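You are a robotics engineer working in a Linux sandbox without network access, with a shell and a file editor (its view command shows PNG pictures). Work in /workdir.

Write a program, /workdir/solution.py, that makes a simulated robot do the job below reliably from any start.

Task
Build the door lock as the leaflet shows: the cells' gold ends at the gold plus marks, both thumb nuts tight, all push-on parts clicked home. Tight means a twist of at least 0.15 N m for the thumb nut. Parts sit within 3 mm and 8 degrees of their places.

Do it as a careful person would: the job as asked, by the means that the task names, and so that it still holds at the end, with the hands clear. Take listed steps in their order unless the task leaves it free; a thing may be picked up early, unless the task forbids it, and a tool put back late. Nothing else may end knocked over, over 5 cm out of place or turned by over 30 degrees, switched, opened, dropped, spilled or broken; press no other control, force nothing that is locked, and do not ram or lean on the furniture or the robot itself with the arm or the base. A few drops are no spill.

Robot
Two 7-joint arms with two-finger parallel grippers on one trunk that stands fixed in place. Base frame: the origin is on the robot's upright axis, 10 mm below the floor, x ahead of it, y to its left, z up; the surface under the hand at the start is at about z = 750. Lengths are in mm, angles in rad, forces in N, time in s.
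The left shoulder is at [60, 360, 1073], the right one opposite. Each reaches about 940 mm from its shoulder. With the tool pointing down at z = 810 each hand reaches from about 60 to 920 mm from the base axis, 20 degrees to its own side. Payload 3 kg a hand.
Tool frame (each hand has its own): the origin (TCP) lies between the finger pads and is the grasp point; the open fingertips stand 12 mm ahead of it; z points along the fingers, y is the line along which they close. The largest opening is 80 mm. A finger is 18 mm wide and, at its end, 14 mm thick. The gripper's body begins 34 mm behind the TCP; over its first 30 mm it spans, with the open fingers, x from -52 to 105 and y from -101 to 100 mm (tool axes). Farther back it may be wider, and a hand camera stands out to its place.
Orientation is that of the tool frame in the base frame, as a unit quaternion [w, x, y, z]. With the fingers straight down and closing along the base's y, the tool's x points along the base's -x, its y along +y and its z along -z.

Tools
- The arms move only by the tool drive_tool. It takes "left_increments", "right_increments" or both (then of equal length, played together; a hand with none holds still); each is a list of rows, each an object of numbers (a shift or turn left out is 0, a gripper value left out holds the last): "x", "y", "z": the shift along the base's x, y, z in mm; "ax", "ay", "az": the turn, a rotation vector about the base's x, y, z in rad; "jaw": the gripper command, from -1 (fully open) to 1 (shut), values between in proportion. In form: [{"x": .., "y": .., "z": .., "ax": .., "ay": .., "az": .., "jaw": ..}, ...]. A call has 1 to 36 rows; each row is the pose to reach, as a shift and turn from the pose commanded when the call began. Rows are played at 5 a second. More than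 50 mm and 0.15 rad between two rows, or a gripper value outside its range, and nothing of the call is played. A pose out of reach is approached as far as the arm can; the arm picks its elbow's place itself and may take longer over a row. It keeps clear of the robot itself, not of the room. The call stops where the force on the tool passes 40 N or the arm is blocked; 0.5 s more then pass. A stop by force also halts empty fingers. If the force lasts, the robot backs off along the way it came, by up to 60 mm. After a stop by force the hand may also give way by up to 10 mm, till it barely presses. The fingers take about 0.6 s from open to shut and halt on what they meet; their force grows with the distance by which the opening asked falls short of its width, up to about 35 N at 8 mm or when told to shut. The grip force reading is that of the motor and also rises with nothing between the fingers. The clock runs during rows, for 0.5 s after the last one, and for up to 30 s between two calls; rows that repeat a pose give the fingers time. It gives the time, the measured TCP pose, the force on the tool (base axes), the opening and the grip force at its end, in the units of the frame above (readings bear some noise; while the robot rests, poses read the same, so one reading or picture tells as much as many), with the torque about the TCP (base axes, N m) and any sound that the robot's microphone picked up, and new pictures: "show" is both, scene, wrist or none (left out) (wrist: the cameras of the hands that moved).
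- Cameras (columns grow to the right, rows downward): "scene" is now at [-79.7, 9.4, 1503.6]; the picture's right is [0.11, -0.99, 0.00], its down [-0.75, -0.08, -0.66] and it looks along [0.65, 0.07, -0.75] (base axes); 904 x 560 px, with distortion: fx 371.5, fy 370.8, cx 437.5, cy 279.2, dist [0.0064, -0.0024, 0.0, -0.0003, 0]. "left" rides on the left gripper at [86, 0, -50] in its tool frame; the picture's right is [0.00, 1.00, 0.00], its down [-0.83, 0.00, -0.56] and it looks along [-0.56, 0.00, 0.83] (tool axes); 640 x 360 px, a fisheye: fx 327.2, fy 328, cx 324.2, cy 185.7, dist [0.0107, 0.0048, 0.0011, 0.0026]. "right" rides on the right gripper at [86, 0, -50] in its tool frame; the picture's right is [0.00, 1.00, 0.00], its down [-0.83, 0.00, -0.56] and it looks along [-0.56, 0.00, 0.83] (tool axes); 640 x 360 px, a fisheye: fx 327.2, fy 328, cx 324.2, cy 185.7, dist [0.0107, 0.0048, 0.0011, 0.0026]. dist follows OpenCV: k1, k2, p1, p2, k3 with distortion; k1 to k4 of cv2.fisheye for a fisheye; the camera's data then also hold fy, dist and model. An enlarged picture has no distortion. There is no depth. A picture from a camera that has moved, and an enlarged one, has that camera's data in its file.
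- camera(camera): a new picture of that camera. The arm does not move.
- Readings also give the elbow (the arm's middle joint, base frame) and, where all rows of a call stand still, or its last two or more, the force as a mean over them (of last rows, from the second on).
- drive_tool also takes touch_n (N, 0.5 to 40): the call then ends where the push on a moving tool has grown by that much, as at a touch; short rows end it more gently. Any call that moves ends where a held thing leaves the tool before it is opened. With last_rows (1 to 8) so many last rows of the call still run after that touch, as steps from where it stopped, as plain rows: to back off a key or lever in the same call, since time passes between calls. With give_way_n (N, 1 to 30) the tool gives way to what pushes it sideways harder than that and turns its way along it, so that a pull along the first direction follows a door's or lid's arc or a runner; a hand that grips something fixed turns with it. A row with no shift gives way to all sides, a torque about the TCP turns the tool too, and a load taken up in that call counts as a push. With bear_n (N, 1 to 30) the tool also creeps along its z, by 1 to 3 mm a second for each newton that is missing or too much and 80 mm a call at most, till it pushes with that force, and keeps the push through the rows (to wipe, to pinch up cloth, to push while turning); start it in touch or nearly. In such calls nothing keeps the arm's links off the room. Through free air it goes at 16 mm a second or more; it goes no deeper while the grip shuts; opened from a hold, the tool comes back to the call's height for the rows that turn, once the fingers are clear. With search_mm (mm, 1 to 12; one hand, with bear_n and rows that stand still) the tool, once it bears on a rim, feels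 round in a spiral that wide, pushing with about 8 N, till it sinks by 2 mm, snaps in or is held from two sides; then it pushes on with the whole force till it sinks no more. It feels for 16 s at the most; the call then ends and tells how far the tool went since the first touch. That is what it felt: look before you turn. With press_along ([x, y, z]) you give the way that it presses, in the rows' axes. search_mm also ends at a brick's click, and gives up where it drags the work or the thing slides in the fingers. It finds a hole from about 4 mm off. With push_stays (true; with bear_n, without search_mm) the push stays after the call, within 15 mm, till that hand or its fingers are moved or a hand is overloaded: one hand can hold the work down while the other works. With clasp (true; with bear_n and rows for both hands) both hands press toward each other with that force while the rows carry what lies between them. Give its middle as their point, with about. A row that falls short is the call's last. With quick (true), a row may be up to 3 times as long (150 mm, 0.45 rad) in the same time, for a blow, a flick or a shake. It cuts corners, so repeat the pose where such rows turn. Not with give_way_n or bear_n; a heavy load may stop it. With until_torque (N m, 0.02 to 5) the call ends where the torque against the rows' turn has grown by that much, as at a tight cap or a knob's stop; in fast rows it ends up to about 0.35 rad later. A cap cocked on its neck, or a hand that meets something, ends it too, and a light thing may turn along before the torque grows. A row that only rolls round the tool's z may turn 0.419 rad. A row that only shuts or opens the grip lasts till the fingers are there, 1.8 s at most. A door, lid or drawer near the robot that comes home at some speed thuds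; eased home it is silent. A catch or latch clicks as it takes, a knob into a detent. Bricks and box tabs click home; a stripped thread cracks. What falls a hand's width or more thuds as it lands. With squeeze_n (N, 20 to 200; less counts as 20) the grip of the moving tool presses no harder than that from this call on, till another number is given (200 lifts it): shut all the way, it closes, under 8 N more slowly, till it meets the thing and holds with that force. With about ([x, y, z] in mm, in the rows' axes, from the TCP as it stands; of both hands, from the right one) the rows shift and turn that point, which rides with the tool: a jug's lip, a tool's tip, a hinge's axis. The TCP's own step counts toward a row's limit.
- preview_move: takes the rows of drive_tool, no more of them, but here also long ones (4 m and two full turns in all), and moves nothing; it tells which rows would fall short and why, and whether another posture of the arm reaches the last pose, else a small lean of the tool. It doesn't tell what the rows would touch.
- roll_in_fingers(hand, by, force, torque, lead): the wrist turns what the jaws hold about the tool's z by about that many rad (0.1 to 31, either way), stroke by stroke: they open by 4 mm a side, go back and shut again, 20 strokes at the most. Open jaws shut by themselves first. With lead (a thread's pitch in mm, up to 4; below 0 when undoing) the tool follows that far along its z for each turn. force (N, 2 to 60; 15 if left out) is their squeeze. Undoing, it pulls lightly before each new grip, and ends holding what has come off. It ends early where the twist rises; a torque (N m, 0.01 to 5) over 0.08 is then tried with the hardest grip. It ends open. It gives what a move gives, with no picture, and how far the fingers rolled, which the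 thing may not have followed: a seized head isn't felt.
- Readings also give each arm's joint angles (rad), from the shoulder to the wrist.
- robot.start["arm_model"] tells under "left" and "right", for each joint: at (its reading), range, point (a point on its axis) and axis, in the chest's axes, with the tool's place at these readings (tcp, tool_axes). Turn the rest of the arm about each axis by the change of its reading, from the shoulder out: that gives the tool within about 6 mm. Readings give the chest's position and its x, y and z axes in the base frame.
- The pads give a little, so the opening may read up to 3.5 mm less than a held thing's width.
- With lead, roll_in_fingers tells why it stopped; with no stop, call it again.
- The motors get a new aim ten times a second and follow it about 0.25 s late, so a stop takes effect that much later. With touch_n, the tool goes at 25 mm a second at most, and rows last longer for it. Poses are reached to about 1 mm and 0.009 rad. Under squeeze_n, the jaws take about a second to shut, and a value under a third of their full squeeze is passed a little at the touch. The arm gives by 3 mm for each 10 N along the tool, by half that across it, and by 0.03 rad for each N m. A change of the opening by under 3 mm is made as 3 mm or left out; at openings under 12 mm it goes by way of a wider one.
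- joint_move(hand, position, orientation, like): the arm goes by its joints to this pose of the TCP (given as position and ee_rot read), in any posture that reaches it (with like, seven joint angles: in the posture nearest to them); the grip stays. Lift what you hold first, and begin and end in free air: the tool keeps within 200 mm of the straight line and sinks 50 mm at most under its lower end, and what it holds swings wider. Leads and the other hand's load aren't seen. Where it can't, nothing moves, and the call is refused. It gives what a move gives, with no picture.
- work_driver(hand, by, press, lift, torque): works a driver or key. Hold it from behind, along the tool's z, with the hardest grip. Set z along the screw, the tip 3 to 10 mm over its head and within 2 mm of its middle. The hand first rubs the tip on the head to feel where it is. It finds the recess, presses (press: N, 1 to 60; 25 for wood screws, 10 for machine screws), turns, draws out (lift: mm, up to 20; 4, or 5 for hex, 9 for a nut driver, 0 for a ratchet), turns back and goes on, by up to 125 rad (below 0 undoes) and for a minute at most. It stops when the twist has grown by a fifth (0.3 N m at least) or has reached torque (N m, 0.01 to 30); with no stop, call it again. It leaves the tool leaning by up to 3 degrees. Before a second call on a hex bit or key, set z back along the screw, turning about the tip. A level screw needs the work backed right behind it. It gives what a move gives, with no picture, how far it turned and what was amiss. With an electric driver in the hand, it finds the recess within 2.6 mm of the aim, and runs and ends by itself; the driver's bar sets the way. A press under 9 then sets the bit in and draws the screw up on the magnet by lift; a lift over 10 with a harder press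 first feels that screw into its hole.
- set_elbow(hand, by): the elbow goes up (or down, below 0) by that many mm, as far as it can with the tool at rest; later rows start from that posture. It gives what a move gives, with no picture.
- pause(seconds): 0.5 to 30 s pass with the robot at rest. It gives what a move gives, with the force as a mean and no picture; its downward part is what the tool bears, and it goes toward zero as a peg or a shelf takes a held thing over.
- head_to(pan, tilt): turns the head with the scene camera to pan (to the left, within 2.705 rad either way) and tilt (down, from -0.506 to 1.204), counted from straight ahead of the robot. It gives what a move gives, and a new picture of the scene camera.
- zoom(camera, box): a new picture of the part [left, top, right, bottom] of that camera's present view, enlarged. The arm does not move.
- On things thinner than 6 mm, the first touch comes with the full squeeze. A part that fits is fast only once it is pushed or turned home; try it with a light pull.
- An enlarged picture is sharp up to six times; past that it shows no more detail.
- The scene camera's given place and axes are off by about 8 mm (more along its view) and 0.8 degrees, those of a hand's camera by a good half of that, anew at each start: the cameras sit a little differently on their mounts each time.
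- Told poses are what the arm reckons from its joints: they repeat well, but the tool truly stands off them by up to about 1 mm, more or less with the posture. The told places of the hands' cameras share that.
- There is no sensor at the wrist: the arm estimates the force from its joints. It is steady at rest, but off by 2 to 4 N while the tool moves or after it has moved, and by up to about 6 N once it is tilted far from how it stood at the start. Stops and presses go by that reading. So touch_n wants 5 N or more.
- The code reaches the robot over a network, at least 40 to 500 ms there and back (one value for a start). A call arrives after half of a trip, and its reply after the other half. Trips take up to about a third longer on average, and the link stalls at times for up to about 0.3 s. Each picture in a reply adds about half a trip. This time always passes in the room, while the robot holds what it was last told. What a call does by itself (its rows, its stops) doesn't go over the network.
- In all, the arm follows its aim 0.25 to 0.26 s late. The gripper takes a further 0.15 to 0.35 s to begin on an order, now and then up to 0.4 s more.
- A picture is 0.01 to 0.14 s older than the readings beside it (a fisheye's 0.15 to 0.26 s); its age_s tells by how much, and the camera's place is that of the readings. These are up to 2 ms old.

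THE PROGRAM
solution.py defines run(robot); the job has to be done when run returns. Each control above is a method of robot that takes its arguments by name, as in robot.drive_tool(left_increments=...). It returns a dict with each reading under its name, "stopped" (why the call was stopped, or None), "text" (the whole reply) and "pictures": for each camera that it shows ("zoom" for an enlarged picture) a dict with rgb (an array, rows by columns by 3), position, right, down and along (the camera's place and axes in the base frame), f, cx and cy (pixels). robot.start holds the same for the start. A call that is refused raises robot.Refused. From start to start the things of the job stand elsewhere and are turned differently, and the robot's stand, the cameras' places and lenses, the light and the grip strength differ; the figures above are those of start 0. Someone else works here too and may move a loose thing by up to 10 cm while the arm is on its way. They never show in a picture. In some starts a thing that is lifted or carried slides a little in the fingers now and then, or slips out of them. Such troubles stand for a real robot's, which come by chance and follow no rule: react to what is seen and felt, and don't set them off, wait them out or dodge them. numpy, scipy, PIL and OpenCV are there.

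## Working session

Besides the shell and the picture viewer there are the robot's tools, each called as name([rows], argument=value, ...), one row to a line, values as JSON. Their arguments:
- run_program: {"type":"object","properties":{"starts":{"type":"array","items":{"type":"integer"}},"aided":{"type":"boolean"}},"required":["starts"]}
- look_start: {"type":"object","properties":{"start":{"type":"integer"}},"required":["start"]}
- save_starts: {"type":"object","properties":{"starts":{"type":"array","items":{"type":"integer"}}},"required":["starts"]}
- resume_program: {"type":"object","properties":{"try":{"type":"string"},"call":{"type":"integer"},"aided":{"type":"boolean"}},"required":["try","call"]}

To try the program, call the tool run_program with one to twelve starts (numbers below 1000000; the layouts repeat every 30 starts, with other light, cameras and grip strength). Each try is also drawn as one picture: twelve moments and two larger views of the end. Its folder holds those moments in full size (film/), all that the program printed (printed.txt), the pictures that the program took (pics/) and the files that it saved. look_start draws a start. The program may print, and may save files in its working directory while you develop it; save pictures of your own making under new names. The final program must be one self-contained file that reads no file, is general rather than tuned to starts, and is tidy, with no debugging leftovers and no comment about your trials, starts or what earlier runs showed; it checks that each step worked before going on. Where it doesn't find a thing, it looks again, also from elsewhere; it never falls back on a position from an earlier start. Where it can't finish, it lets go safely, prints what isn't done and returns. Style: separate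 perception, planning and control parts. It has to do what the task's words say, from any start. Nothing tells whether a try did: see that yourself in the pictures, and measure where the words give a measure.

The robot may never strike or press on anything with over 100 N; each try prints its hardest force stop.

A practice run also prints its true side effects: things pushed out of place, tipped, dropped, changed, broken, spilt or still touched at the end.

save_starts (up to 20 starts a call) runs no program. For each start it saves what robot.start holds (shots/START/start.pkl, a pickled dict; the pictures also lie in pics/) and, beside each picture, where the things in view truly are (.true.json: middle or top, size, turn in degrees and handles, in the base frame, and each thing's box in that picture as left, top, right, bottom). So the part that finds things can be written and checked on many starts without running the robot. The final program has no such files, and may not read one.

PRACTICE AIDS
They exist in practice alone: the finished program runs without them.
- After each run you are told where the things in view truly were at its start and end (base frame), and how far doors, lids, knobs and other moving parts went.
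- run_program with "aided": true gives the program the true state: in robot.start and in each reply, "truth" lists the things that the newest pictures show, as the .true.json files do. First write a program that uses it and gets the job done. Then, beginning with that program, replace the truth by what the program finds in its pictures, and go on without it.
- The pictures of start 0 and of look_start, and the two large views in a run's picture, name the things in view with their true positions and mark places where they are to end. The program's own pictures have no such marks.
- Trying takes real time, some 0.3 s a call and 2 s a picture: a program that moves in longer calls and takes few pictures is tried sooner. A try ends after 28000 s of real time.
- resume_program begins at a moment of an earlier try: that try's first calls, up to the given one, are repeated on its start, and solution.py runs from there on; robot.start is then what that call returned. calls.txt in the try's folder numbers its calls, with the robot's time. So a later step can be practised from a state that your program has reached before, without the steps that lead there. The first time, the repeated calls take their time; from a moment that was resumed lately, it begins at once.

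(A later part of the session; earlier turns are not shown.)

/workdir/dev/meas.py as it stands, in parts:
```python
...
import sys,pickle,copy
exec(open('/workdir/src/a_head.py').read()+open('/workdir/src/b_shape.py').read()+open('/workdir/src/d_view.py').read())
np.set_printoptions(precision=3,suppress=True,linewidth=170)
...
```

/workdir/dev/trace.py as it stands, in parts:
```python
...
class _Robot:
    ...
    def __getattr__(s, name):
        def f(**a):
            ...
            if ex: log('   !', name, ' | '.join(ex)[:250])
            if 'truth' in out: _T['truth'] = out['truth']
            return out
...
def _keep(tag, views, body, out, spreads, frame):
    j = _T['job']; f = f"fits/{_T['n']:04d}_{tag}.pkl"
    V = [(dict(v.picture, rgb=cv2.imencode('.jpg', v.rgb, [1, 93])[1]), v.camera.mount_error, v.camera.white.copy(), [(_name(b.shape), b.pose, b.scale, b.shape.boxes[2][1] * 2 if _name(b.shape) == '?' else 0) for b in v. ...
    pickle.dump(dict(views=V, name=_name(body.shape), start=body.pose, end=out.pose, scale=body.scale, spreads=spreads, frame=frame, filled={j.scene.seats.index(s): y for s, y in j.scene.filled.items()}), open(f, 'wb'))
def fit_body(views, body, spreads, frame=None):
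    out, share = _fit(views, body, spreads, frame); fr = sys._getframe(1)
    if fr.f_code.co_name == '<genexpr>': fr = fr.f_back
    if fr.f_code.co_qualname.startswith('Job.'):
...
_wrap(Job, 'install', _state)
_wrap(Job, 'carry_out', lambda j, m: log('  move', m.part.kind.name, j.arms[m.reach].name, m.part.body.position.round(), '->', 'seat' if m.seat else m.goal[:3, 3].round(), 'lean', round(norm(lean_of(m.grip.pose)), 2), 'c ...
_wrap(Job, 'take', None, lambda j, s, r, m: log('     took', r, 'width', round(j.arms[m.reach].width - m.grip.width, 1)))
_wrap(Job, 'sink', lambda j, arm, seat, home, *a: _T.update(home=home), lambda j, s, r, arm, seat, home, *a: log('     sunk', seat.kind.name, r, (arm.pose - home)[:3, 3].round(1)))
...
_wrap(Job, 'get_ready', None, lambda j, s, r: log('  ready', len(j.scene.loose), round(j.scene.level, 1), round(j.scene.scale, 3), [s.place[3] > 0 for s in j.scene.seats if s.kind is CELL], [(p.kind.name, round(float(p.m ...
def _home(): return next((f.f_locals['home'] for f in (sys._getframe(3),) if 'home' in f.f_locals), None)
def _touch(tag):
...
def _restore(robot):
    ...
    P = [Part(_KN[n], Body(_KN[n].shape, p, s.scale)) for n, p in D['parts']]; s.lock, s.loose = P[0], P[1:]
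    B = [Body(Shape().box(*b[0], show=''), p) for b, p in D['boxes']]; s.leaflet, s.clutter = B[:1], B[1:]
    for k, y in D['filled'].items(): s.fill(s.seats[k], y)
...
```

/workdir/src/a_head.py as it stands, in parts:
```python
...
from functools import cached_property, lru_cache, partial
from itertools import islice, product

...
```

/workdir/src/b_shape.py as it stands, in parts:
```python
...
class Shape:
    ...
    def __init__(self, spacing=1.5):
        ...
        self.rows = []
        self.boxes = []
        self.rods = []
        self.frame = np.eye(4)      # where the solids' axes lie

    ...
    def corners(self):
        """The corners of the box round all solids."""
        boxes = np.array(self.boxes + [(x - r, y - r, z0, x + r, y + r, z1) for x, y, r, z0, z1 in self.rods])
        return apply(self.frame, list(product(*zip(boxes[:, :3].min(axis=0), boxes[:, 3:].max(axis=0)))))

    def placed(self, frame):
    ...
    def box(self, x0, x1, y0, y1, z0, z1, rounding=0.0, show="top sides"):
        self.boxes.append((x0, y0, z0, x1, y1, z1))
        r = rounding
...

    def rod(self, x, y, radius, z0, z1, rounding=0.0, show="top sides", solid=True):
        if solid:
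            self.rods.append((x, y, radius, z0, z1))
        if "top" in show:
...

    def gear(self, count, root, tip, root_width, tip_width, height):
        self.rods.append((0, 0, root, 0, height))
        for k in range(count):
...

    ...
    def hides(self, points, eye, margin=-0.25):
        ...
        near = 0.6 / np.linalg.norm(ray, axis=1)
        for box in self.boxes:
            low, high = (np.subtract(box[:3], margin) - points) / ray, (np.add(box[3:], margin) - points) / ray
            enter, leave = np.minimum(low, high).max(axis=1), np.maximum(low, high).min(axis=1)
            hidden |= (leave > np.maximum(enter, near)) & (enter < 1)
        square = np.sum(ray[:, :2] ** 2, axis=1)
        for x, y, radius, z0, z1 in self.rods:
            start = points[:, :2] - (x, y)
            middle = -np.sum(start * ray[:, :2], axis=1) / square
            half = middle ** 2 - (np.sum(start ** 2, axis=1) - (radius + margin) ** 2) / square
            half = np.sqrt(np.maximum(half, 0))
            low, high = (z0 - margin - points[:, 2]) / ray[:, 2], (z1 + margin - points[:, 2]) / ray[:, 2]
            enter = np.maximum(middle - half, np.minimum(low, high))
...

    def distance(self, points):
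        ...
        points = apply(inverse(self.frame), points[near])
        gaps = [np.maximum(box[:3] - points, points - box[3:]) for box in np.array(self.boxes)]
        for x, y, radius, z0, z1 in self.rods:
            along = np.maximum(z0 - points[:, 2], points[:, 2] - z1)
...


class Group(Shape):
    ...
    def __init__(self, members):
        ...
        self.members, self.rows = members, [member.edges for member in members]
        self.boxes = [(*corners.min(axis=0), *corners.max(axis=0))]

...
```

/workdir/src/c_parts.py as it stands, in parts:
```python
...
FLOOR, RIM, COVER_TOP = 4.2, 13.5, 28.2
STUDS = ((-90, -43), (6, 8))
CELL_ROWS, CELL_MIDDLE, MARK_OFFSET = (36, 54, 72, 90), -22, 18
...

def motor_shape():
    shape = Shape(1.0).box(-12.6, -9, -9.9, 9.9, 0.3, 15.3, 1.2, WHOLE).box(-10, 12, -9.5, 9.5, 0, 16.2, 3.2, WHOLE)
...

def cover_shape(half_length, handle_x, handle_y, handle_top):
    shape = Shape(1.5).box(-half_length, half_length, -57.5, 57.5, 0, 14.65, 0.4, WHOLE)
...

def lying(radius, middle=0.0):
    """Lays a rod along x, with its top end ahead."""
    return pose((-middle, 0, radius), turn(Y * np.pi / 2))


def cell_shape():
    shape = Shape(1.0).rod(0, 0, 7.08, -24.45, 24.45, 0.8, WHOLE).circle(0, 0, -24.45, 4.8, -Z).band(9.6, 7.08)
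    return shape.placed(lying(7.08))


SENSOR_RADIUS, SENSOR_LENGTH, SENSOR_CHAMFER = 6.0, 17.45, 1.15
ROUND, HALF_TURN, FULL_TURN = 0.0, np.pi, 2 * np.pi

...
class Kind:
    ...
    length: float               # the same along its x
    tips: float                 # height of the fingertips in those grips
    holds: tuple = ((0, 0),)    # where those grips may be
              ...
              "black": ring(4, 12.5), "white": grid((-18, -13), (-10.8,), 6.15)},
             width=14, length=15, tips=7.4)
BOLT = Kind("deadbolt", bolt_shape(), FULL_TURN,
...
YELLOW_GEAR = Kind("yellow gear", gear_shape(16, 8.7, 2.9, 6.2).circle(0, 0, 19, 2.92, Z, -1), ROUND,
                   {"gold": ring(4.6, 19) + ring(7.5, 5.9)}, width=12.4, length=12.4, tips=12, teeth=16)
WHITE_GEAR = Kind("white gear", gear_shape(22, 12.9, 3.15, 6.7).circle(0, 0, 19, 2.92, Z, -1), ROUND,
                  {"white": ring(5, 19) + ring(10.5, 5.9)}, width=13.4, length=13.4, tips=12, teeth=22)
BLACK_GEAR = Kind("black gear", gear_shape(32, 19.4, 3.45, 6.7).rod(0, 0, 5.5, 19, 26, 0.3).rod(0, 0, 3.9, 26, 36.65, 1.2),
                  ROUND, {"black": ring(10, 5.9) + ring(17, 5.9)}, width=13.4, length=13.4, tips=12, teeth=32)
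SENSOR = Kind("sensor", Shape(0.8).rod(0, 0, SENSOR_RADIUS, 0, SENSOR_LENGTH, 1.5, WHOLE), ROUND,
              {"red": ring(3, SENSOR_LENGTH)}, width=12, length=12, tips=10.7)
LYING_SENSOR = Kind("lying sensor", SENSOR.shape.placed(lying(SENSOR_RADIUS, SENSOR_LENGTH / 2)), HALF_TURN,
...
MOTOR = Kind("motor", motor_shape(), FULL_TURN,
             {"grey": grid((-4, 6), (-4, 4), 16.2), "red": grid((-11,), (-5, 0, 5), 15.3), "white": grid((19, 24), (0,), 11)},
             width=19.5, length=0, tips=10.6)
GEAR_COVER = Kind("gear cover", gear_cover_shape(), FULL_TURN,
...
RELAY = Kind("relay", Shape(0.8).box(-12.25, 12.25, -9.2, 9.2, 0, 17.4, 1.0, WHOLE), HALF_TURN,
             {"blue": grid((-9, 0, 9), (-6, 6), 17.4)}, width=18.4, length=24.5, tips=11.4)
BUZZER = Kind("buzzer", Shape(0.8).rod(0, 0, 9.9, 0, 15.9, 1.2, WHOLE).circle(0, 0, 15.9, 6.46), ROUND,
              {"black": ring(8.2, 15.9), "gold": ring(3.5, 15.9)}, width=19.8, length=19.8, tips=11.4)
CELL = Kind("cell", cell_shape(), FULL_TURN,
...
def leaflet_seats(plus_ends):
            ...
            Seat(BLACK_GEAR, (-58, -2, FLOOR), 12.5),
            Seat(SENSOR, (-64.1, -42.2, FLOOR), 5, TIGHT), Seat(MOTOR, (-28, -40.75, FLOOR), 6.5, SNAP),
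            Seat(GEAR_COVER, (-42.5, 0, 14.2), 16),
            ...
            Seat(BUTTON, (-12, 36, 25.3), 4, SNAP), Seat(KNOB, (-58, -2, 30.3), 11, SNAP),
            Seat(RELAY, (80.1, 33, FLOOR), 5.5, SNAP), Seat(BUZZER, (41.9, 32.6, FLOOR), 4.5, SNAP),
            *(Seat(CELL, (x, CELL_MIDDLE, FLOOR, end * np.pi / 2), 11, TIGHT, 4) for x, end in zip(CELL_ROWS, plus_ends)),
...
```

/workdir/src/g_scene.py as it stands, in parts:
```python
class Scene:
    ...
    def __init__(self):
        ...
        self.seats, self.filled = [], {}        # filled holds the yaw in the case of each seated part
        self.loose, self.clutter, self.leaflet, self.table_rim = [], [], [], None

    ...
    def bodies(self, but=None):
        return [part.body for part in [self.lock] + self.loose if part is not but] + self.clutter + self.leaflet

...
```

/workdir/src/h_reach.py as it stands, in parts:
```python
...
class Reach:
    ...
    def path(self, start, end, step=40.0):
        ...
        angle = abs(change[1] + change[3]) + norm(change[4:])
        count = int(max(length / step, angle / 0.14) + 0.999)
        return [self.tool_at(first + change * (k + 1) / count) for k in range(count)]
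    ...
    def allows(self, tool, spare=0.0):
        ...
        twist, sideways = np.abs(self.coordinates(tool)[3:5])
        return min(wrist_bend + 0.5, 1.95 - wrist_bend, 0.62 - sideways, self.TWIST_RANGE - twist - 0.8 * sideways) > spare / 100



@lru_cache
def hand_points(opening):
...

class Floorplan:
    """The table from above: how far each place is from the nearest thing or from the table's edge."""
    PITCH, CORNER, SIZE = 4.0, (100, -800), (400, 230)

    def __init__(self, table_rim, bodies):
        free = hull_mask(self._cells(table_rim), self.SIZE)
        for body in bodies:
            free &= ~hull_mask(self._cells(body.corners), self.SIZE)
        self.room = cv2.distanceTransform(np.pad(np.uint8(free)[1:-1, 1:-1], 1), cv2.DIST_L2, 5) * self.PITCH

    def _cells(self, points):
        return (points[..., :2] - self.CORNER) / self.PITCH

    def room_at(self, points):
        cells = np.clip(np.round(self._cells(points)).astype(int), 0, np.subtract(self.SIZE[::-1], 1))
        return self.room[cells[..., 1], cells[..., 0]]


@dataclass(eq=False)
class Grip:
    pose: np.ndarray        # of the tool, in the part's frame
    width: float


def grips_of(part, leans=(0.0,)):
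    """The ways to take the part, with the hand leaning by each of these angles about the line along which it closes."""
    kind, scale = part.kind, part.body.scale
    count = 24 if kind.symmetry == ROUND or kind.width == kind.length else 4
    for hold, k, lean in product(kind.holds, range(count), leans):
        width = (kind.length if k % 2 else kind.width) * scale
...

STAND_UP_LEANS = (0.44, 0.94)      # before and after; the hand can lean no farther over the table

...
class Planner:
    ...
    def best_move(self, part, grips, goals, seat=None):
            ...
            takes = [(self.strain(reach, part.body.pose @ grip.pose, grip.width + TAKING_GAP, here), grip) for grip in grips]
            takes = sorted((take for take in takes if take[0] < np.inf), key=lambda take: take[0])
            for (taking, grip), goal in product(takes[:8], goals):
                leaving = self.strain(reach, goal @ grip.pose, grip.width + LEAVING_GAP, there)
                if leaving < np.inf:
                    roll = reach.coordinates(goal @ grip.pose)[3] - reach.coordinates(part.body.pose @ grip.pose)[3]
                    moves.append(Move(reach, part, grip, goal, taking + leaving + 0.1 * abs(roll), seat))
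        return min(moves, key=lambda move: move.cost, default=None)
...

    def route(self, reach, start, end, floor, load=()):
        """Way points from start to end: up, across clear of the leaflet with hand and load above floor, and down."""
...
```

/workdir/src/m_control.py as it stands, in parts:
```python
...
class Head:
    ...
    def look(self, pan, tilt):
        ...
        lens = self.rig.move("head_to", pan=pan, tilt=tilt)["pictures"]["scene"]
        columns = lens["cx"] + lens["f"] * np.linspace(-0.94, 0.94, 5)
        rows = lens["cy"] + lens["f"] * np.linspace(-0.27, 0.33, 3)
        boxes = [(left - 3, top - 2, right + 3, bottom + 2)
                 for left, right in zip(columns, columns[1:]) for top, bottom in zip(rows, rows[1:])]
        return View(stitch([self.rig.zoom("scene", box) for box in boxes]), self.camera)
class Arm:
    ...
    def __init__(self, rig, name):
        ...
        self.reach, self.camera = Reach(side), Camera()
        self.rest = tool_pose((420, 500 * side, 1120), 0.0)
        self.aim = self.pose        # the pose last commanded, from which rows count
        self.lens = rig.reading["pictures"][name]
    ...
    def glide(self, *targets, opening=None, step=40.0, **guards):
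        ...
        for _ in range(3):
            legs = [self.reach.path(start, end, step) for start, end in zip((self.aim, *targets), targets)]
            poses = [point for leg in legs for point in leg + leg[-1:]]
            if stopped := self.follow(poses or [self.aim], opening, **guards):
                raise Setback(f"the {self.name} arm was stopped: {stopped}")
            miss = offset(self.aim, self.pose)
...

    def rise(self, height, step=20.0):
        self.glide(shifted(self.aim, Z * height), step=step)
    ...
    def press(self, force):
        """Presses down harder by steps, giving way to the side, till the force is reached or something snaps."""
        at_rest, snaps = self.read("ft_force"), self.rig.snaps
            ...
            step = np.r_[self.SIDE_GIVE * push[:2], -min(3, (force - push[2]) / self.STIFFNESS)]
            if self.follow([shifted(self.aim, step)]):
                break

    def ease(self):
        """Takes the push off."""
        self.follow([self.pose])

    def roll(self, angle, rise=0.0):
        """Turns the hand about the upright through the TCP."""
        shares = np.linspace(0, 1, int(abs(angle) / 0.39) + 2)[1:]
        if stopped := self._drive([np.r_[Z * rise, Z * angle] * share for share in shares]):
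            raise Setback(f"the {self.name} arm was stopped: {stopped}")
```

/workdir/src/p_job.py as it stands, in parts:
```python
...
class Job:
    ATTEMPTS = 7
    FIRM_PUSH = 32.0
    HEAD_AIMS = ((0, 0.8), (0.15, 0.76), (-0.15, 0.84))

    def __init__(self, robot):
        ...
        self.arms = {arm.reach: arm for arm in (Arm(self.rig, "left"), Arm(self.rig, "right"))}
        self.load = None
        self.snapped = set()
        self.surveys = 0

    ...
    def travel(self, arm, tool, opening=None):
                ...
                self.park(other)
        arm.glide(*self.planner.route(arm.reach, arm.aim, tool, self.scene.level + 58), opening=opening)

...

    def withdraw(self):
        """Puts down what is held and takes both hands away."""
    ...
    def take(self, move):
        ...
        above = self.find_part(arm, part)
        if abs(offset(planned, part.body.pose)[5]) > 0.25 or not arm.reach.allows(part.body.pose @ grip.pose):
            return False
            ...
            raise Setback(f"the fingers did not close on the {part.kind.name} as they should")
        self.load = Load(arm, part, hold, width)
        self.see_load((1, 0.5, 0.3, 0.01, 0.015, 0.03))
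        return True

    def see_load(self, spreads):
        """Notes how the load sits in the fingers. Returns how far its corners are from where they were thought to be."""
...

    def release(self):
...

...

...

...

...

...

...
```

View /tmp/a.png

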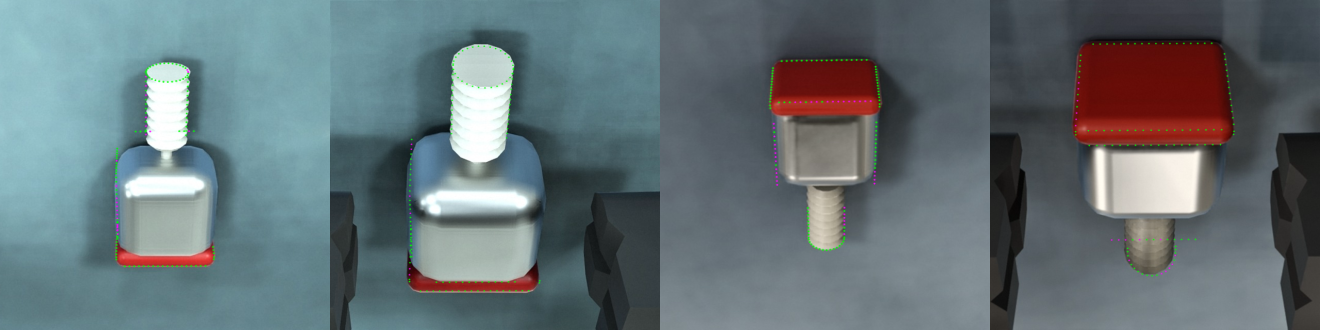

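```bash
cd /workdir && python - <<'E'
import re
p='src/b_shape.py'; s=open(p).read()
s=s.replace('''        self.boxes = []
        self.rods = []
''','''        self.boxes = []             # low corner, high corner and rounding
        self.rods = []              # x, y, radius, bottom, top and rounding
''')
s=s.replace('''        boxes = np.array(self.boxes + [(x - r, y - r, z0, x + r, y + r, z1) for x, y, r, z0, z1 in self.rods])
        return apply(self.frame, list(product(*zip(boxes[:, :3].min(axis=0), boxes[:, 3:].max(axis=0)))))
''','''        ends = [box[:2] for box in self.boxes] + [((x - r, y - r, z0), (x + r, y + r, z1)) for x, y, r, z0, z1, _ in self.rods]
        return apply(self.frame, list(product(*zip(np.min(ends, axis=(0, 1)), np.max(ends, axis=(0, 1))))))
''')
s=s.replace("self.boxes.append((x0, y0, z0, x1, y1, z1))","self.boxes.append((np.array((x0, y0, z0)), np.array((x1, y1, z1)), rounding))")
s=s.replace("self.rods.append((x, y, radius, z0, z1))","self.rods.append((x, y, radius, z0, z1, rounding))")
s=s.replace("self.rods.append((0, 0, root, 0, height))","self.rod(0, 0, root, 0, height, show=\"\")")
s=s.replace('''        for box in self.boxes:
            low, high = (np.subtract(box[:3], margin) - points) / ray, (np.add(box[3:], margin) - points) / ray
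''','''        for low, high, rounding in self.boxes:
            grown = margin - 0.3 * rounding
            low, high = (low - grown - points) / ray, (high + grown - points) / ray
''')
s=s.replace('''        for x, y, radius, z0, z1 in self.rods:
            start = points[:, :2] - (x, y)
''','''        for x, y, radius, z0, z1, rounding in self.rods:
            start, grown = points[:, :2] - (x, y), margin - 0.3 * rounding
''')
s=s.replace("(radius + margin) ** 2","(radius + grown) ** 2").replace("(z0 - margin - points[:, 2]) / ray[:, 2], (z1 + margin - points[:, 2])","(z0 - grown - points[:, 2]) / ray[:, 2], (z1 + grown - points[:, 2])")
s=s.replace('''        gaps = [np.maximum(box[:3] - points, points - box[3:]) for box in np.array(self.boxes)]
        for x, y, radius, z0, z1 in self.rods:''','''        gaps = [np.maximum(low - points, points - high) for low, high, _ in self.boxes]
        for x, y, radius, z0, z1, _ in self.rods:''')
s=s.replace("self.boxes = [(*corners.min(axis=0), *corners.max(axis=0))]","self.boxes = [(corners.min(axis=0), corners.max(axis=0), 0.0)]")
open(p,'w').write(s)
p='dev/trace.py'; s=open(p).read()
s=s.replace("b.shape.boxes[2][1] * 2","b.shape.boxes[2][0][1] * 2").replace("Shape().box(*b[0], show='')","Shape().box(*np.c_[b[0][0], b[0][1]].ravel(), show='')")
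open(p,'w').write(s)
E
cat >> dev/lib.py <<'E'
def refit(build,P,sets,reaches=(1.2,0.8,0.5,0.4,0.3,0.3),ps=1.0,gs=(1,1,.5,.004,.004,.02)):
    """sets = [(views, body)]; fits shape parameters P (dict) + a pose per set"""
    keys=list(P); n=len(keys); x=np.zeros(n+6*len(sets)); sp=np.r_[[ps]*n,gs*len(sets)]
    @lru_cache(64)
    def shp(t): return build(**{k:P[k]+d for k,d in zip(keys,t)})
    def bods(x): return [Body(shp(tuple(x[:n])),nudged(b.pose,x[n+6*i:][:6]),b.scale) for i,(_,b) in enumerate(sets)]
    for r in reaches:
        M=[(i,match_edges(v,b,r)) for i,((V,_),b) in enumerate(zip(sets,bods(x))) for v in V]; N=len(bods(x)[0].shape.edges)
        def f(x):
            B=bods(x)
            if len(B[0].shape.edges)!=N: B=[Body(bods(x0)[0].shape,b.pose,b.scale) for b in B]
            return np.concatenate([replace(m,own=B[i].shape.outline(B[i].to_own(m.view.eye))[0][m.rows]).misses(B[i]) for i,m in M])
        x0=x; x=robust_step(f,np.concatenate([m.weights for _,m in M]),r,x,sp)
    print({k:round(float(P[k]+d),2) for k,d in zip(keys,x)},[round(float(support([match_edges(v,b,.3) for v in V],b)),2) for (V,_),b in zip(sets,bods(x))])
    return bods(x)
E
cat > /tmp/t.py <<'E'
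exec(open('/workdir/dev/lib.py').read())
def mot(x1,hw,top,r,xe,wr,wz,cx1,chw,cz0,cz1):
    s=Shape(1.0).box(-12.6,cx1,-chw,chw,cz0,cz1,1.2,WHOLE).box(-12,x1,-hw,hw,0,top,r,WHOLE).box(12,27,-2.6,2.6,5.2,10.4,show="")
    s.rows+=Shape(0.8).rod(0,0,wr,14,xe).placed(lying(wz)).rows; return s
S=[]
for f in ['1/fits/0275_take','0/fits/0165_take','1/fits/0278_see_load','0/fits/0171_see_load','0/fits/0182_inspect']:
    V,b0,b1,D=load_fit('runs/027_start'+f+'.pkl'); S.append((V,b1))
B=refit(mot,dict(x1=11,hw=9.3,top=15.6,r=3.2,xe=27.7,wr=3.7,wz=7.8,cx1=-9,chw=9.9,cz0=.3,cz1=15.3),S)
save([overlay(v.around(b.middle,28),b) for (V,_),b in zip(S,B) for v in V],4,size=330)
E
OMP_NUM_THREADS=1 python /tmp/t.py
```

```text
{'x1': 9.86, 'hw': 9.45, 'top': 14.95, 'r': 3.11, 'xe': 27.56, 'wr': 3.86, 'wz': 7.66, 'cx1': -9.02, 'chw': 9.99, 'cz0': 0.43, 'cz1': 15.4} [0.88, 0.81, 0.96, 0.95, 0.88]
```

View /tmp/a.png

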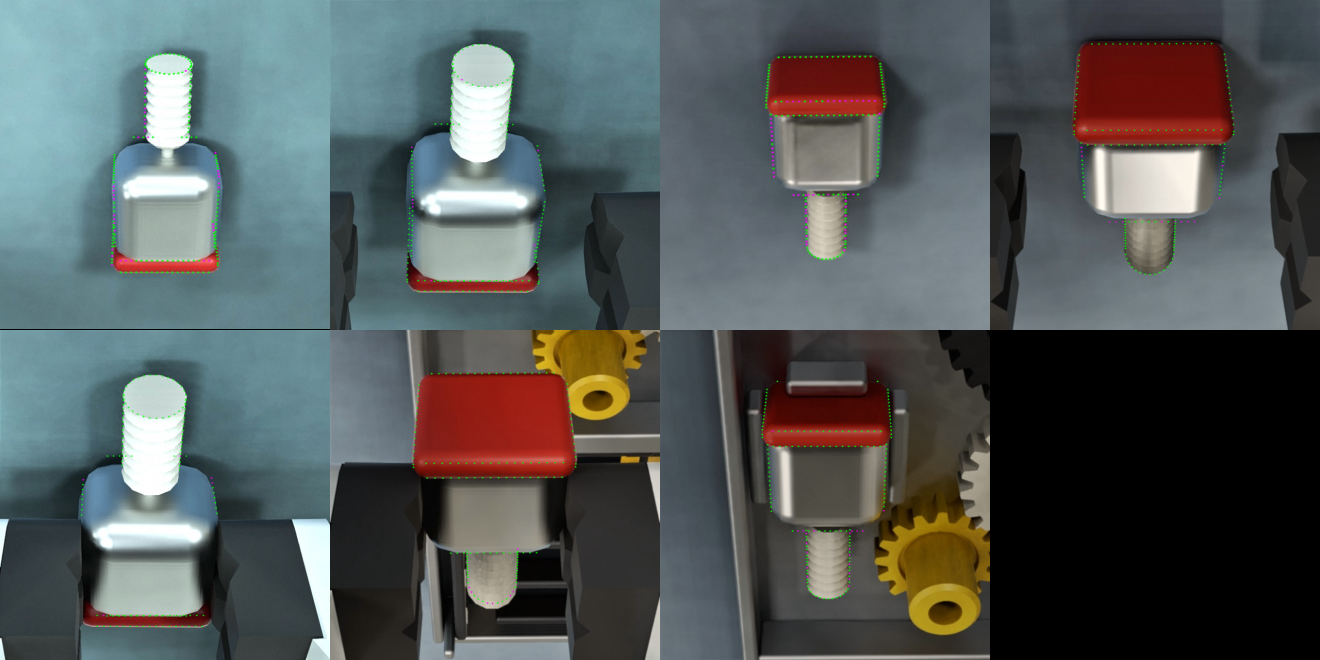

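```bash
cd /workdir && sed -i 's/dict(x1=11,hw=9.3,top=15.6,r=3.2/dict(x1=8,hw=10,top=16,r=4.8/; s/box(-12,x1/box(-13.5,x1/' /tmp/t.py && sed -i 's/^def mot(\(.*\)):/def mot(\1):/; s/; return s$/; s.boxes[1][0][0]=-10; return s/' /tmp/t.py && OMP_NUM_THREADS=1 python /tmp/t.py
```

```text
{'x1': 8.26, 'hw': 10.06, 'top': 15.97, 'r': 3.67, 'xe': 27.54, 'wr': 3.86, 'wz': 7.72, 'cx1': -9.08, 'chw': 9.92, 'cz0': 0.5, 'cz1': 15.5} [0.88, 0.84, 0.97, 0.93, 0.92]
```

View /tmp/a.png

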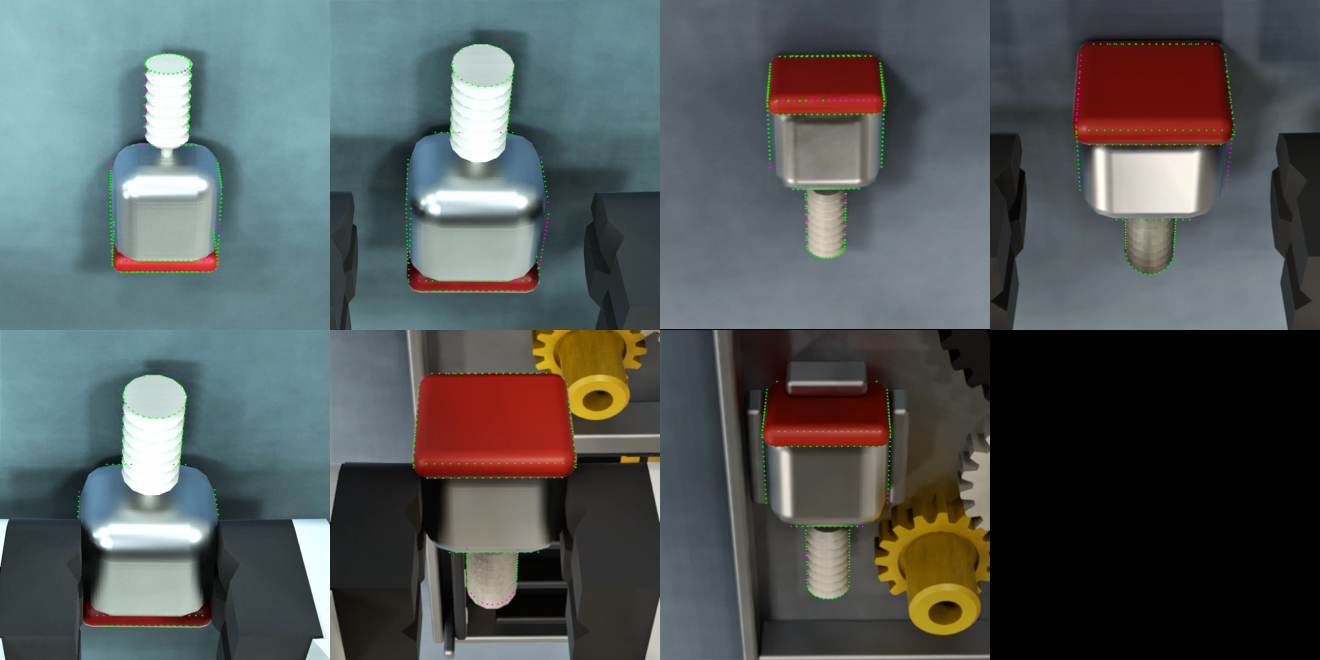

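```bash
cd /workdir && cat > /tmp/ed.py <<'E'
def edit(p,*pairs):
    p='/workdir/'+p; s=open(p).read()
    for a,b in zip(pairs[::2],pairs[1::2]):
        if isinstance(a,tuple):
            i=s.index(a[0]); j=s.index(a[1],i+1) if a[1] else len(s); s=s[:i]+b+s[j:]
        else:
            assert s.count(a)==1,(s.count(a),a); s=s.replace(a,b)
    open(p,'w').write(s)
E
cp /tmp/ed.py dev/ed.py; python - <<'E'
exec(open('/workdir/dev/ed.py').read())
edit('src/c_parts.py',
('def motor_shape','def cover_shape'),'''def lying(radius, middle=0.0):
    """Lays a rod along x, with its top end ahead."""
    return pose((-middle, 0, radius), turn(Y * np.pi / 2))


def motor_shape():
    shape = Shape(1.0).box(-12.6, -9.05, -9.9, 9.9, 0.5, 15.5, 1.2, WHOLE).box(-12, 8.4, -9.9, 9.9, 0, 16, 4.2, WHOLE)
    shape.rows += Shape(0.8).rod(0, 0, 3.85, 13, 27.55).placed(lying(7.8)).rows
    return shape.box(8, 27, -2.6, 2.6, 5.2, 10.4, show="")


''',
'''def lying(radius, middle=0.0):
    """Lays a rod along x, with its top end ahead."""
    return pose((-middle, 0, radius), turn(Y * np.pi / 2))


def cell_shape''','def cell_shape',
'    tips: float                 # height of the fingertips in those grips','    tips: float                 # height of the fingertips in the deepest of those grips',
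'width=14, length=15, tips=7.4)','width=14, length=15, tips=3.8, holds=((0, 0), (0, 2.5)))',
'width=12.4, length=12.4, tips=12','width=12.4, length=12.4, tips=8',
'ring(10.5, 5.9)}, width=13.4, length=13.4, tips=12','ring(10.5, 5.9)}, width=13.4, length=13.4, tips=8',
'ring(17, 5.9)}, width=13.4, length=13.4, tips=12','ring(17, 5.9)}, width=13.4, length=13.4, tips=8',
'width=12, length=12, tips=10.7','width=12, length=12, tips=8.3',
'(-4, 4), 16.2)','(-4, 4), 16)','grid((-4, 6)','grid((-5, 3)',
'width=19.5, length=0, tips=10.6','width=20, length=0, tips=7.2',
'width=18.4, length=24.5, tips=11.4','width=18.4, length=24.5, tips=9.4',
'width=19.8, length=19.8, tips=11.4','width=19.8, length=19.8, tips=8.4',
'Seat(SENSOR, (-64.1, -42.2, FLOOR), 5, TIGHT), Seat(MOTOR, (-28, -40.75, FLOOR), 6.5, SNAP)','Seat(SENSOR, (-64.1, -42.2, FLOOR), 5, SNAP, 2.5), Seat(MOTOR, (-28, -40.75, FLOOR), 6.5, SNAP, 3.5)',
'5.5, SNAP), Seat(BUZZER, (41.9, 32.6, FLOOR), 4.5, SNAP)','5.5, SNAP, 2.5), Seat(BUZZER, (41.9, 32.6, FLOOR), 4.5, SNAP, 2.5)')
edit('src/h_reach.py',
'count = int(max(length / step, angle / 0.14) + 0.999)','count = int(max(length / step, angle / 0.14) - 0.001) + 1',
'''> spare / 100



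''','''> spare / 100


''',
('class Floorplan','@dataclass(eq=False)\nclass Grip'),'''class Floorplan:
    """The table from above: how far each place is from the nearest thing or edge, and how high things stand near it."""
    PITCH, CORNER, SIZE = 4.0, (100, -800), (400, 230)

    def __init__(self, table_rim, bodies):
        free, heights = hull_mask(self._cells(table_rim), self.SIZE), np.full(self.SIZE, table_rim[0, 2], np.float32)
        for body in bodies:
            covered = hull_mask(self._cells(body.corners), self.SIZE)
            free &= ~covered
            heights[covered] = np.maximum(heights[covered], body.corners[:, 2].max())
        self.room = cv2.distanceTransform(np.pad(np.uint8(free)[1:-1, 1:-1], 1), cv2.DIST_L2, 5) * self.PITCH
        self.heights = cv2.dilate(heights, np.ones((9, 9)))

    def _cells(self, points):
        return (points[..., :2] - self.CORNER) / self.PITCH

    def _read(self, layer, points):
        cells = np.clip(np.round(self._cells(points)).astype(int), 0, np.subtract(self.SIZE[::-1], 1))
        return layer[cells[..., 1], cells[..., 0]]

    def room_at(self, points):
        return self._read(self.room, points)

    def gap_under(self, points):
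        return np.min(points[:, 2] - self._read(self.heights, points))


''',
'''    width: float


def grips_of''','''    width: float
    weakness: float = 0.0


def grips_of''',
('    for hold, k, lean in product','STAND_UP_LEANS = '),'''    for hold, k, lean, rise in product(kind.holds, range(count), leans, (0, 1.8, 3.6)):
        width = (kind.length if k % 2 else kind.width) * scale
        height = (kind.tips + rise) * scale + 5 * np.cos(lean) + 8.8 * abs(np.sin(lean))
        pivot = tool_pose((*np.multiply(hold, scale), height), FULL_TURN * k / count)
        if width:
            yield Grip(nudged(pivot, np.r_[0, 0, 0, Y * lean]) @ pose(Z * (5 - FINGERTIP)), width, 0.6 * rise)


''',
'''            takes = sorted((take for take in takes if take[0] < np.inf), key=lambda take: take[0])
            for (taking, grip), goal in product(takes[:8], goals):
''','''            takes = sorted((take for take in takes if take[0] < np.inf), key=lambda take: (take[1].weakness, take[0]))
            takes = [take for _, alike in groupby(takes, lambda take: take[1].weakness) for take in islice(alike, 8)]
            for (taking, grip), goal in product(takes, goals):
''',
'taking + leaving + 0.1 * abs(roll)','grip.weakness + taking + leaving + 0.1 * abs(roll)',
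('    def route(',None),'''    def route(self, reach, start, end, margin, step, load=()):
        """Poses from above start to above end. Hand and load keep off the leaflet, and by margin above all else."""
        floorplan = Floorplan(self.scene.table_rim, [body for body in self.scene.bodies() if body not in self.scene.leaflet])
        options, outline = [], np.vstack([hand_points(50), *load])
        for limit in (1000, 740, 680, 620, 560, 500):
            drawn_in = [reach.tool_at(np.r_[min(where[0], limit), where[1:]]) for where in map(reach.coordinates, (start, end))]
            track = [tool for a, b in zip([start, *drawn_in], [*drawn_in, end]) for tool in reach.path(a, b, step)]
            lifts = np.array([margin - floorplan.gap_under(apply(tool, outline)) for tool in track])
            slope = 0.8 * step * np.abs(np.subtract.outer(range(len(track)), range(len(track))))
            track = [shifted(tool, Z * lift) for tool, lift in zip(track, np.max(lifts - slope, axis=1, initial=0))]
            faults = sum((not reach.allows(tool)) + 5 * np.sum(FAR - self.clearances(tool, 80, self.scene.leaflet)[1:])
                         for tool in track)
            options.append((faults, track))
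            if not faults:
                break
        return min(options, key=lambda option: option[0])[1]
''')
edit('src/a_head.py','import islice, product','import groupby, islice, product')
edit('src/g_scene.py','''self.loose, self.clutter, self.leaflet, self.table_rim = [], [], [], None''','''self.loose, self.clutter, self.leaflet, self.held = [], [], [], None
        self.table_rim = np.array(grid((300, 900), (-600, 600), self.level))''',
'''        return [part.body for part in [self.lock] + self.loose if part is not but] + self.clutter + self.leaflet''',
'''        """What stands on the table."""
        return [part.body for part in [self.lock] + self.loose if part not in (None, but, self.held)] + self.clutter + self.leaflet''')
edit('src/m_control.py',
'''        boxes = [(left - 3, top - 2, right + 3, bottom + 2)
''','''        columns = np.clip(columns, 3, lens["rgb"].shape[1] - 3)
        boxes = [(left - 3, top - 2, right + 3, bottom + 2)
''',
'''        columns = lens["cx"] + lens["f"] * np.linspace(-0.94, 0.94, 5)
''','''        columns = np.linspace(*np.clip(lens["cx"] + lens["f"] * np.array((-0.94, 0.94)), 3, lens["rgb"].shape[1] - 3), 5)
''','''        columns = np.clip(columns, 3, lens["rgb"].shape[1] - 3)
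''','',
'''        self.rest = tool_pose((420, 500 * side, 1120), 0.0)
''','''        self.rest, self.rest_joints = tool_pose((420, 500 * side, 1120), 0.0), None
''',
('            legs = [self.reach.path','                raise Setback(f"the {self.name} arm was stopped'),'''            poses = [tool for start, end in zip((self.aim, *targets), targets) for tool in self.reach.path(start, end, step)]
            if stopped := self.follow(poses + poses[-1:], opening, **guards):
''',
'''    def rise(self''','''    def settle(self):
        """At rest, takes up the posture that the arm first had there, since the elbow wanders during work."""
        if self.rest_joints is None:
            self.rest_joints = self.read("joint angles")
        if np.abs(self.read("joint angles") - self.rest_joints).max() > 0.5:
            self.rig.move("joint_move", hand=self.name, position=self.rest[:3, 3].tolist(), like=self.rest_joints.tolist(),
                          orientation=np.roll(Rotation.from_matrix(self.rest[:3, :3]).as_quat(), 1).tolist())
            self.aim = self.pose

    def rise(self''')
edit('src/p_job.py',
('        arm.glide(*self.planner.route(arm.reach, arm.aim, tool,','    def withdraw'),'''        track = self.planner.route(arm.reach, arm.aim, tool, HOVER, 35)
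        arm.glide(track[0], *track, tool, opening=opening, step=46)

    def park(self, arm):
        if norm(offset(arm.aim, arm.rest)) > 5:
            track = self.planner.route(arm.reach, arm.aim, arm.rest, HOVER + 20, 35)
            arm.glide(track[0], *track, step=46)
            arm.settle()

''',
'''        self.load = None
        for arm in self.arms.values():
            self.park(arm)''','''        self.load = self.scene.held = None
        for arm in self.arms.values():
            self.park(arm)''',
'''        self.load = Load(arm, part, hold, width)
''','''        self.load, self.scene.held = Load(arm, part, hold, width), part
''',
'''        if abs(offset(planned, part.body.pose)[5]) > 0.25 or''','''        turned = offset(planned, part.body.pose)[5]
        if part.kind.teeth:
            part.body = part.body.at(part.body.pose @ flat_pose(0, 0, 0, wrap(turned, part.kind.repeat) - turned))
        elif abs(turned) > 0.25 or''',
'''        self.see_load((1, 0.5, 0.3, 0.01, 0.015, 0.03))
''','''        self.see_load()
''',
('    def see_load','    def release'),'''    def see_load(self):
        """Notes how the load sits in the fingers: as before, slid down, or else. Returns the support for that."""
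        load, before = self.load, self.load.body
        if not load.is_held:
            raise Setback(f"the {load.part.kind.name} slipped out of the fingers")
        view, pads = load.arm.look(before.corners, 15), load.arm.pose @ pose(Z * 7)
        fits = [fit_body([view], before, spreads, pads) for spreads in
                ((0.6, 0.4, 0.2, 0.01, 0.015, 0.02), (0.6, 0.4, 3, 0.01, 0.03, 0.02), (3, 0.4, 3, 0.02, 0.12, 0.05))]
        body, share = fits[np.argmax([share - 0.04 * k for k, (_, share) in enumerate(fits)])]
        load.hold = inverse(load.arm.pose) @ body.pose
        return share

    def carry(self, goal, least_height):
        """Carries the load, low over the table, to above the goal."""
        arm, body = self.load.arm, self.load.part.body.at(self.load.hold)
        end = shifted(self.load.tool_for(goal), Z * least_height)
        track = self.planner.route(arm.reach, arm.aim, end, 10 + 0.2 * body.radius, 16, [body.lattice()])
        arm.glide(track[0], *track, step=21)

''',
'''        arm, self.load = self.load.arm, None
''','''        arm, self.load, self.scene.held = self.load.arm, None, None
''',
'''        """Sets the load down on the table, after making sure that nothing has been put there."""
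''','',
'self.see_load((2, 0.3, 1, 0.01, 0.08, 0.02))','self.see_load()',
'''            if self.see_load((1.5, 0.3, 0.3, 0.01, 0.04, 0.02)) > 1.5 + 0.02 * load.part.body.radius:
''','''            if self.see_load() < 0.6 or tilt_of(load.hold @ move.grip.pose) > 0.15:
''',
'''arm.glide(shifted(home, Z * (entry + 7)), shifted(home, Z * (entry + 2)), step=12)''','''above = shifted(home, Z * (arm.aim[2, 3] - home[2, 3]))
            arm.glide(above, above, shifted(home, Z * (entry + 3)), step=10)''',
('        enough = {LOOSE','    def secure'),'''        arm.lower(height() + 3)
        if seat.fit == SNAP and not seat.short:
            if height() < 5:
                arm.press(self.FIRM_PUSH)
            return self.rig.snaps > snaps or height() < 2
        enough = {LOOSE: 1.8, SNAP: seat.short + 0.7, TIGHT: seat.short + 2.5, THREAD: 7 * self.scene.scale}[seat.fit]
        for force in (9, 16):
            if height() > enough:
                arm.press(force)
                arm.lower(height() + 3)
        return height() <= enough

''',
'''        arm.press(self.FIRM_PUSH)
        arm.ease()
        height =''','''        arm.press(self.FIRM_PUSH)
        height =''',
'''        elif height > 1.5:
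''','''        elif seat.fit == SNAP:
            raise Setback(f"the {seat.kind.name} did not click")
        elif height > 1.8:
''',
'(1.5, 1.5, 1.5, 0.04, 0.04, 0.04)','(1.5, 1.5, 0.3, 0.04, 0.04, 0.04)',
('    def tighten','def run(robot)'),'''    def tighten(self, seat):
        """Runs the nut down till the hardest grip slips on it, and has the wrist prove the twist."""
        arm, scale = self.visit(seat, 40), self.scene.scale
        nut = self.scene.seated(seat)
        nut, levels = nut.at(shifted(nut.pose, Z * 3)), []
        opening, grip = NUT.width * scale + 10, Z * (NUT.tips * scale + FINGERTIP)
        arm.roll(self.STROKE / 2 - arm.reach.coordinates(arm.aim)[3])
        arm.glide(arm.reach.twisted(nut.position + grip, self.STROKE / 2), opening=opening, step=10)
        while True:
            self.find_lock(arm, nut.position, nut)
            home = self.scene.seated(seat)
            nut = home.at(shifted(home.pose, Z * (nut.position - home.position)))
            nut, _ = fit_body([arm.look(nut.corners, 20)], nut, (0.3, 0.3, 1 if levels else 3, 0.005, 0.005, 0.001))
            levels.append(nut.position[2] - home.position[2])
            arm.glide(arm.reach.twisted(nut.position + grip, self.STROKE / 2))
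            if len(levels) > 2 and levels[-3] - levels[-1] < 0.4 or len(levels) > 20:
                break
            arm.shut()
            arm.roll(-self.STROKE, -PITCH * self.STROKE / FULL_TURN * (levels[-1] > 0.5))
            arm.open(opening)
            arm.roll(self.STROKE)
        tight = levels[-1] < 1.2 and arm.twist(self.TIGHT_TWIST)
        arm.rise(HOVER)
        if not tight:
            raise Setback("the thumb nut is not tight")


''',
'''    FIRM_PUSH = 32.0
''','''    FIRM_PUSH = 33.0
    STROKE, TIGHT_TWIST = 4.2, 0.17
''')
edit('src/c_parts.py','STUDS = ((-90, -43), (6, 8))','STUDS, PITCH = ((-90, -43), (6, 8)), 0.8')
edit('src/m_control.py',
('''            if self.follow([shifted(self.aim, step)]):''','    def roll'),'''            if self.follow([shifted(self.aim, step)]):
                break
        self.follow([self.pose])

''',
'till the force is reached or something snaps."""','till the force is reached or something snaps; then lets up."""',
'''        if stopped := self._drive([np.r_[Z * rise, Z * angle] * share for share in shares]):
            raise Setback(f"the {self.name} arm was stopped: {stopped}")
''','''        if stopped := self._drive([np.r_[Z * rise, Z * angle] * share for share in shares]):
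            raise Setback(f"the {self.name} arm was stopped: {stopped}")

    def twist(self, torque):
        """Turns what is between the fingers clockwise and lets go. Returns whether it withstood the torque."""
        reply = self.rig.move("roll_in_fingers", hand=self.name, by=4.0, torque=torque, lead=PITCH)
        self.aim = self.pose
        return "torque asked for" in (reply["stopped"] or "")
''')
edit('dev/trace.py',
"def _home():","""_wrap(Arm, 'twist', None, lambda a, s, r, t: log('     twist', r, a.rig.reading['stopped'], a.rig.reading.get('fingers rolled'), a.rig.reading.get('strokes'), a.read('joint angles')))
_wrap(Arm, 'settle', lambda a: a.read('joint angles'), lambda a, s, r: log('     settle', a.name, s, a.read('joint angles') if (s != a.read('joint angles')).any() else ''))
def _home():""",
"round(j.arms[m.reach].width - m.grip.width, 1))","round(j.arms[m.reach].width - m.grip.width, 1), j.arms[m.reach].read('grasp_force'))",
"'cost', round(m.cost, 1))","'cost', round(m.cost, 1), 'weak', round(m.grip.weakness, 1))",
"            if 'truth' in out:","""            if any('left the tool' in l for l in ex): L = _T['job'].load; log('   DROP', L and L.part.kind.name, out[(L.arm.name if L else 'left') + '_position'])
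            if 'truth' in out:""",
"if fr.f_code.co_name == '<genexpr>': fr = fr.f_back","if fr.f_code.co_name in ('<genexpr>', '<listcomp>'): fr = fr.f_back")
E
python - <<'E'
import json,glob
for s in range(30):
    J=json.load(open(glob.glob(f'/workdir/shots/{s}/pics/*scene.json')[0])); print((round(J['f']),round(J['cx']),round(J['cy'])),end=' ')
E
cat dev/t_plan.py; cat dev/t_cal.py | head -30
```

```text
(372, 438, 279) (375, 438, 279) (467, 438, 279) (424, 438, 279) (356, 438, 279) (389, 438, 279) (412, 438, 279) (455, 438, 279) (440, 438, 279) (470, 438, 279) (396, 438, 279) (439, 438, 279) (389, 438, 279) (423, 438, 279) (400, 438, 279) (454, 438, 279) (409, 438, 279) (380, 438, 279) (470, 438, 279) (399, 438, 279) (441, 438, 279) (364, 438, 279) (425, 438, 279) (410, 438, 279) (477, 438, 279) (406, 438, 279) (366, 438, 279) (386, 438, 279) (401, 438, 279) (356, 438, 279) exec(open('/workdir/dev/lib.py').read())
KN={k.name:k for k in globals().copy().values() if isinstance(k,Kind)}
import signal
def boom(*a): raise TimeoutError
signal.signal(signal.SIGALRM,boom)
for f in sys.argv[1:]:
    D=pickle.load(open(f+'/scene.pkl','rb')); S=Scene(); S.level,S.scale,S.table_rim=D['level'],D['scale'],D['rim']; S.seats=leaflet_seats([1,-1,1,-1])
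    P=[Part(KN[n],Body(KN[n].shape,p,S.scale)) for n,p in D['parts']]; S.lock,S.loose=P[0],P[1:]
    B=[Body(Shape().box(*b[0],show=''),p) for b,p in D['boxes']]; S.leaflet,S.clutter=B[:1],B[1:]
    R=[Reach(1),Reach(-1)]; out=[]
    def say(m,t): out.append(f"{m.part.kind.name[:6]}:{'LR'[R.index(m.reach)]}{m.cost:.0f}"+('' if m.seat else f"[lean {tilt_of(m.grip.pose@pose(rotation=DOWN)):.2f} {m.part.body.position[:2].round()}->{m.goal[:2,3].round()}]")+(f"({time.time()-t:.0f}s)" if time.time()-t>1.5 else ''))
    t=time.time(); m=Planner(S,R).lock_move()
    if m: say(m,t); S.lock.body=S.lock.body.at(m.goal)
    for seat in S.seats:
        part=S.parts_for(seat)[0]
        for k in range(4):
            t=time.time(); signal.alarm(15)
            try: m=Planner(S,R).next_move(part,seat)
            except TimeoutError: m=None; out.append("TIMEOUT")
            signal.alarm(0)
            if m is None: out.append('FAIL '+part.kind.name+str(part.body.position.round())); break
            say(m,t)
            if m.seat: break
            if tilt_of(m.goal)>0.5: part.kind=part.kind.upright; part.body=Body(SENSOR.shape,flat_pose(*m.goal[:2,3],S.level),S.scale)
            else: part.body=part.body.at(m.goal)
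        S.loose.remove(part); S.fill(seat,yaw_of(inverse(S.lock.body.pose)@seat.pose_in(S.lock.body)))
    print(f[-7:],' '.join(out))
exec(open('/workdir/dev/lib.py').read())
ims=[]
for f in sys.argv[1:]:
    D=pickle.load(open(f+'/data.pkl','rb')); T=D['truth'][0]; head=Camera(); pic=stitch(D['tiles']); hv=View(pic,head)
    S=Survey(hv,740); seen=S.find([CASE],(0.92, 0.96, 1, 1.04, 1.08))[0].body; cams={}; cs=[]
    for h in ('left','right'):
        L=[l for l in D['looks'] if l['hand']==h]; cam=cams[h]=Camera(); fb=Body(fingers_shape(L[0]['width']),L[0]['pose'])
        of=[lock_on(View(l['pic'],cam),fb,14) for l in L if l['tag']=='finger']
        C=[l for l in L if l['tag']=='case'][:2]
        oc=[lock_on(View(l['pic'],cam,[Body(fingers_shape(80),l['pose'])]),seen,40) for l in C]
        cam.mount_error,c=fit_mount(of,fb,oc,seen); cs.append(c); v=View(C[1]['pic'],cam)
        cam.white=cam.white*grey_of(v,c)/grey_of(hv,seen); print(f,h,cam.white.round(),plus_ends([v,View(C[0]["pic"],cam)],c),end=' ')
    head.mount_error=fit_head_mount(hv,seen,c); print('head',head.mount_error[:3].round(),(head.mount_error[3:]*1e3).round())
    S=Survey(View(pic,head),c.position[2]); F=[]
    kinds=[s.kind for s in leaflet_seats([1]*4)]
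    for g in ([CASE],[GEAR_COVER,CELL_COVER],[k for k in kinds if k not in (GEAR_COVER,CELL_COVER)]): F+=S.find(g,(c.scale,))
    print('   n',len(F),'err',np.array([min(norm((p.body.middle-t['centre'])[:2]) for p in F) for t in T]).round().astype(int))
    cl=S.clutter(); im=pic['rgb'].copy(); m=cv2.resize(S.unexplained.astype(np.uint8),im.shape[1::-1])>0; im[m]=im[m]//2+(120,0,0)
    for b in cl+S.leaflet: cv2.polylines(im,[cv2.convexHull(S.view.project(b.corners).astype(np.int32))],True,(255,255,0),2)
    ims.append(im[:,400:-400])
    pickle.dump(dict(level=c.position[2],scale=c.scale,parts=[(p.kind.name,p.body.pose) for p in F],boxes=[(b.shape.boxes,b.pose) for b in S.leaflet+cl],rim=S.table_rim),open(f+'/scene.pkl','wb'))
    sen=[p for p in F if p.kind is LYING_SENSOR][0]
    for l in [l for l in D['looks'] if l['tag']=='sensor'][1:]:
        v=View(l['pic'],cams[l['hand']]); p=spot(v,LYING_SENSOR,[sen.body],10); b=foot_first(v,p.body); ty=[t for t in T if 'sensor' in t['name']][0]['yaw']
        print('   sensor',round(p.support,2),p.colour,'top is on the','right' if (v.project(b.to_world([5,0,6]))-v.project(b.to_world([0,0,6])))[0]>0 else 'left','yaw-truth',round(np.degrees(wrap(yaw_of(b.pose)-np.radians(ty)))))
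save(ims[:6],2,out='/tmp/%s.png'%sys.argv[1][-1],size=950)
```

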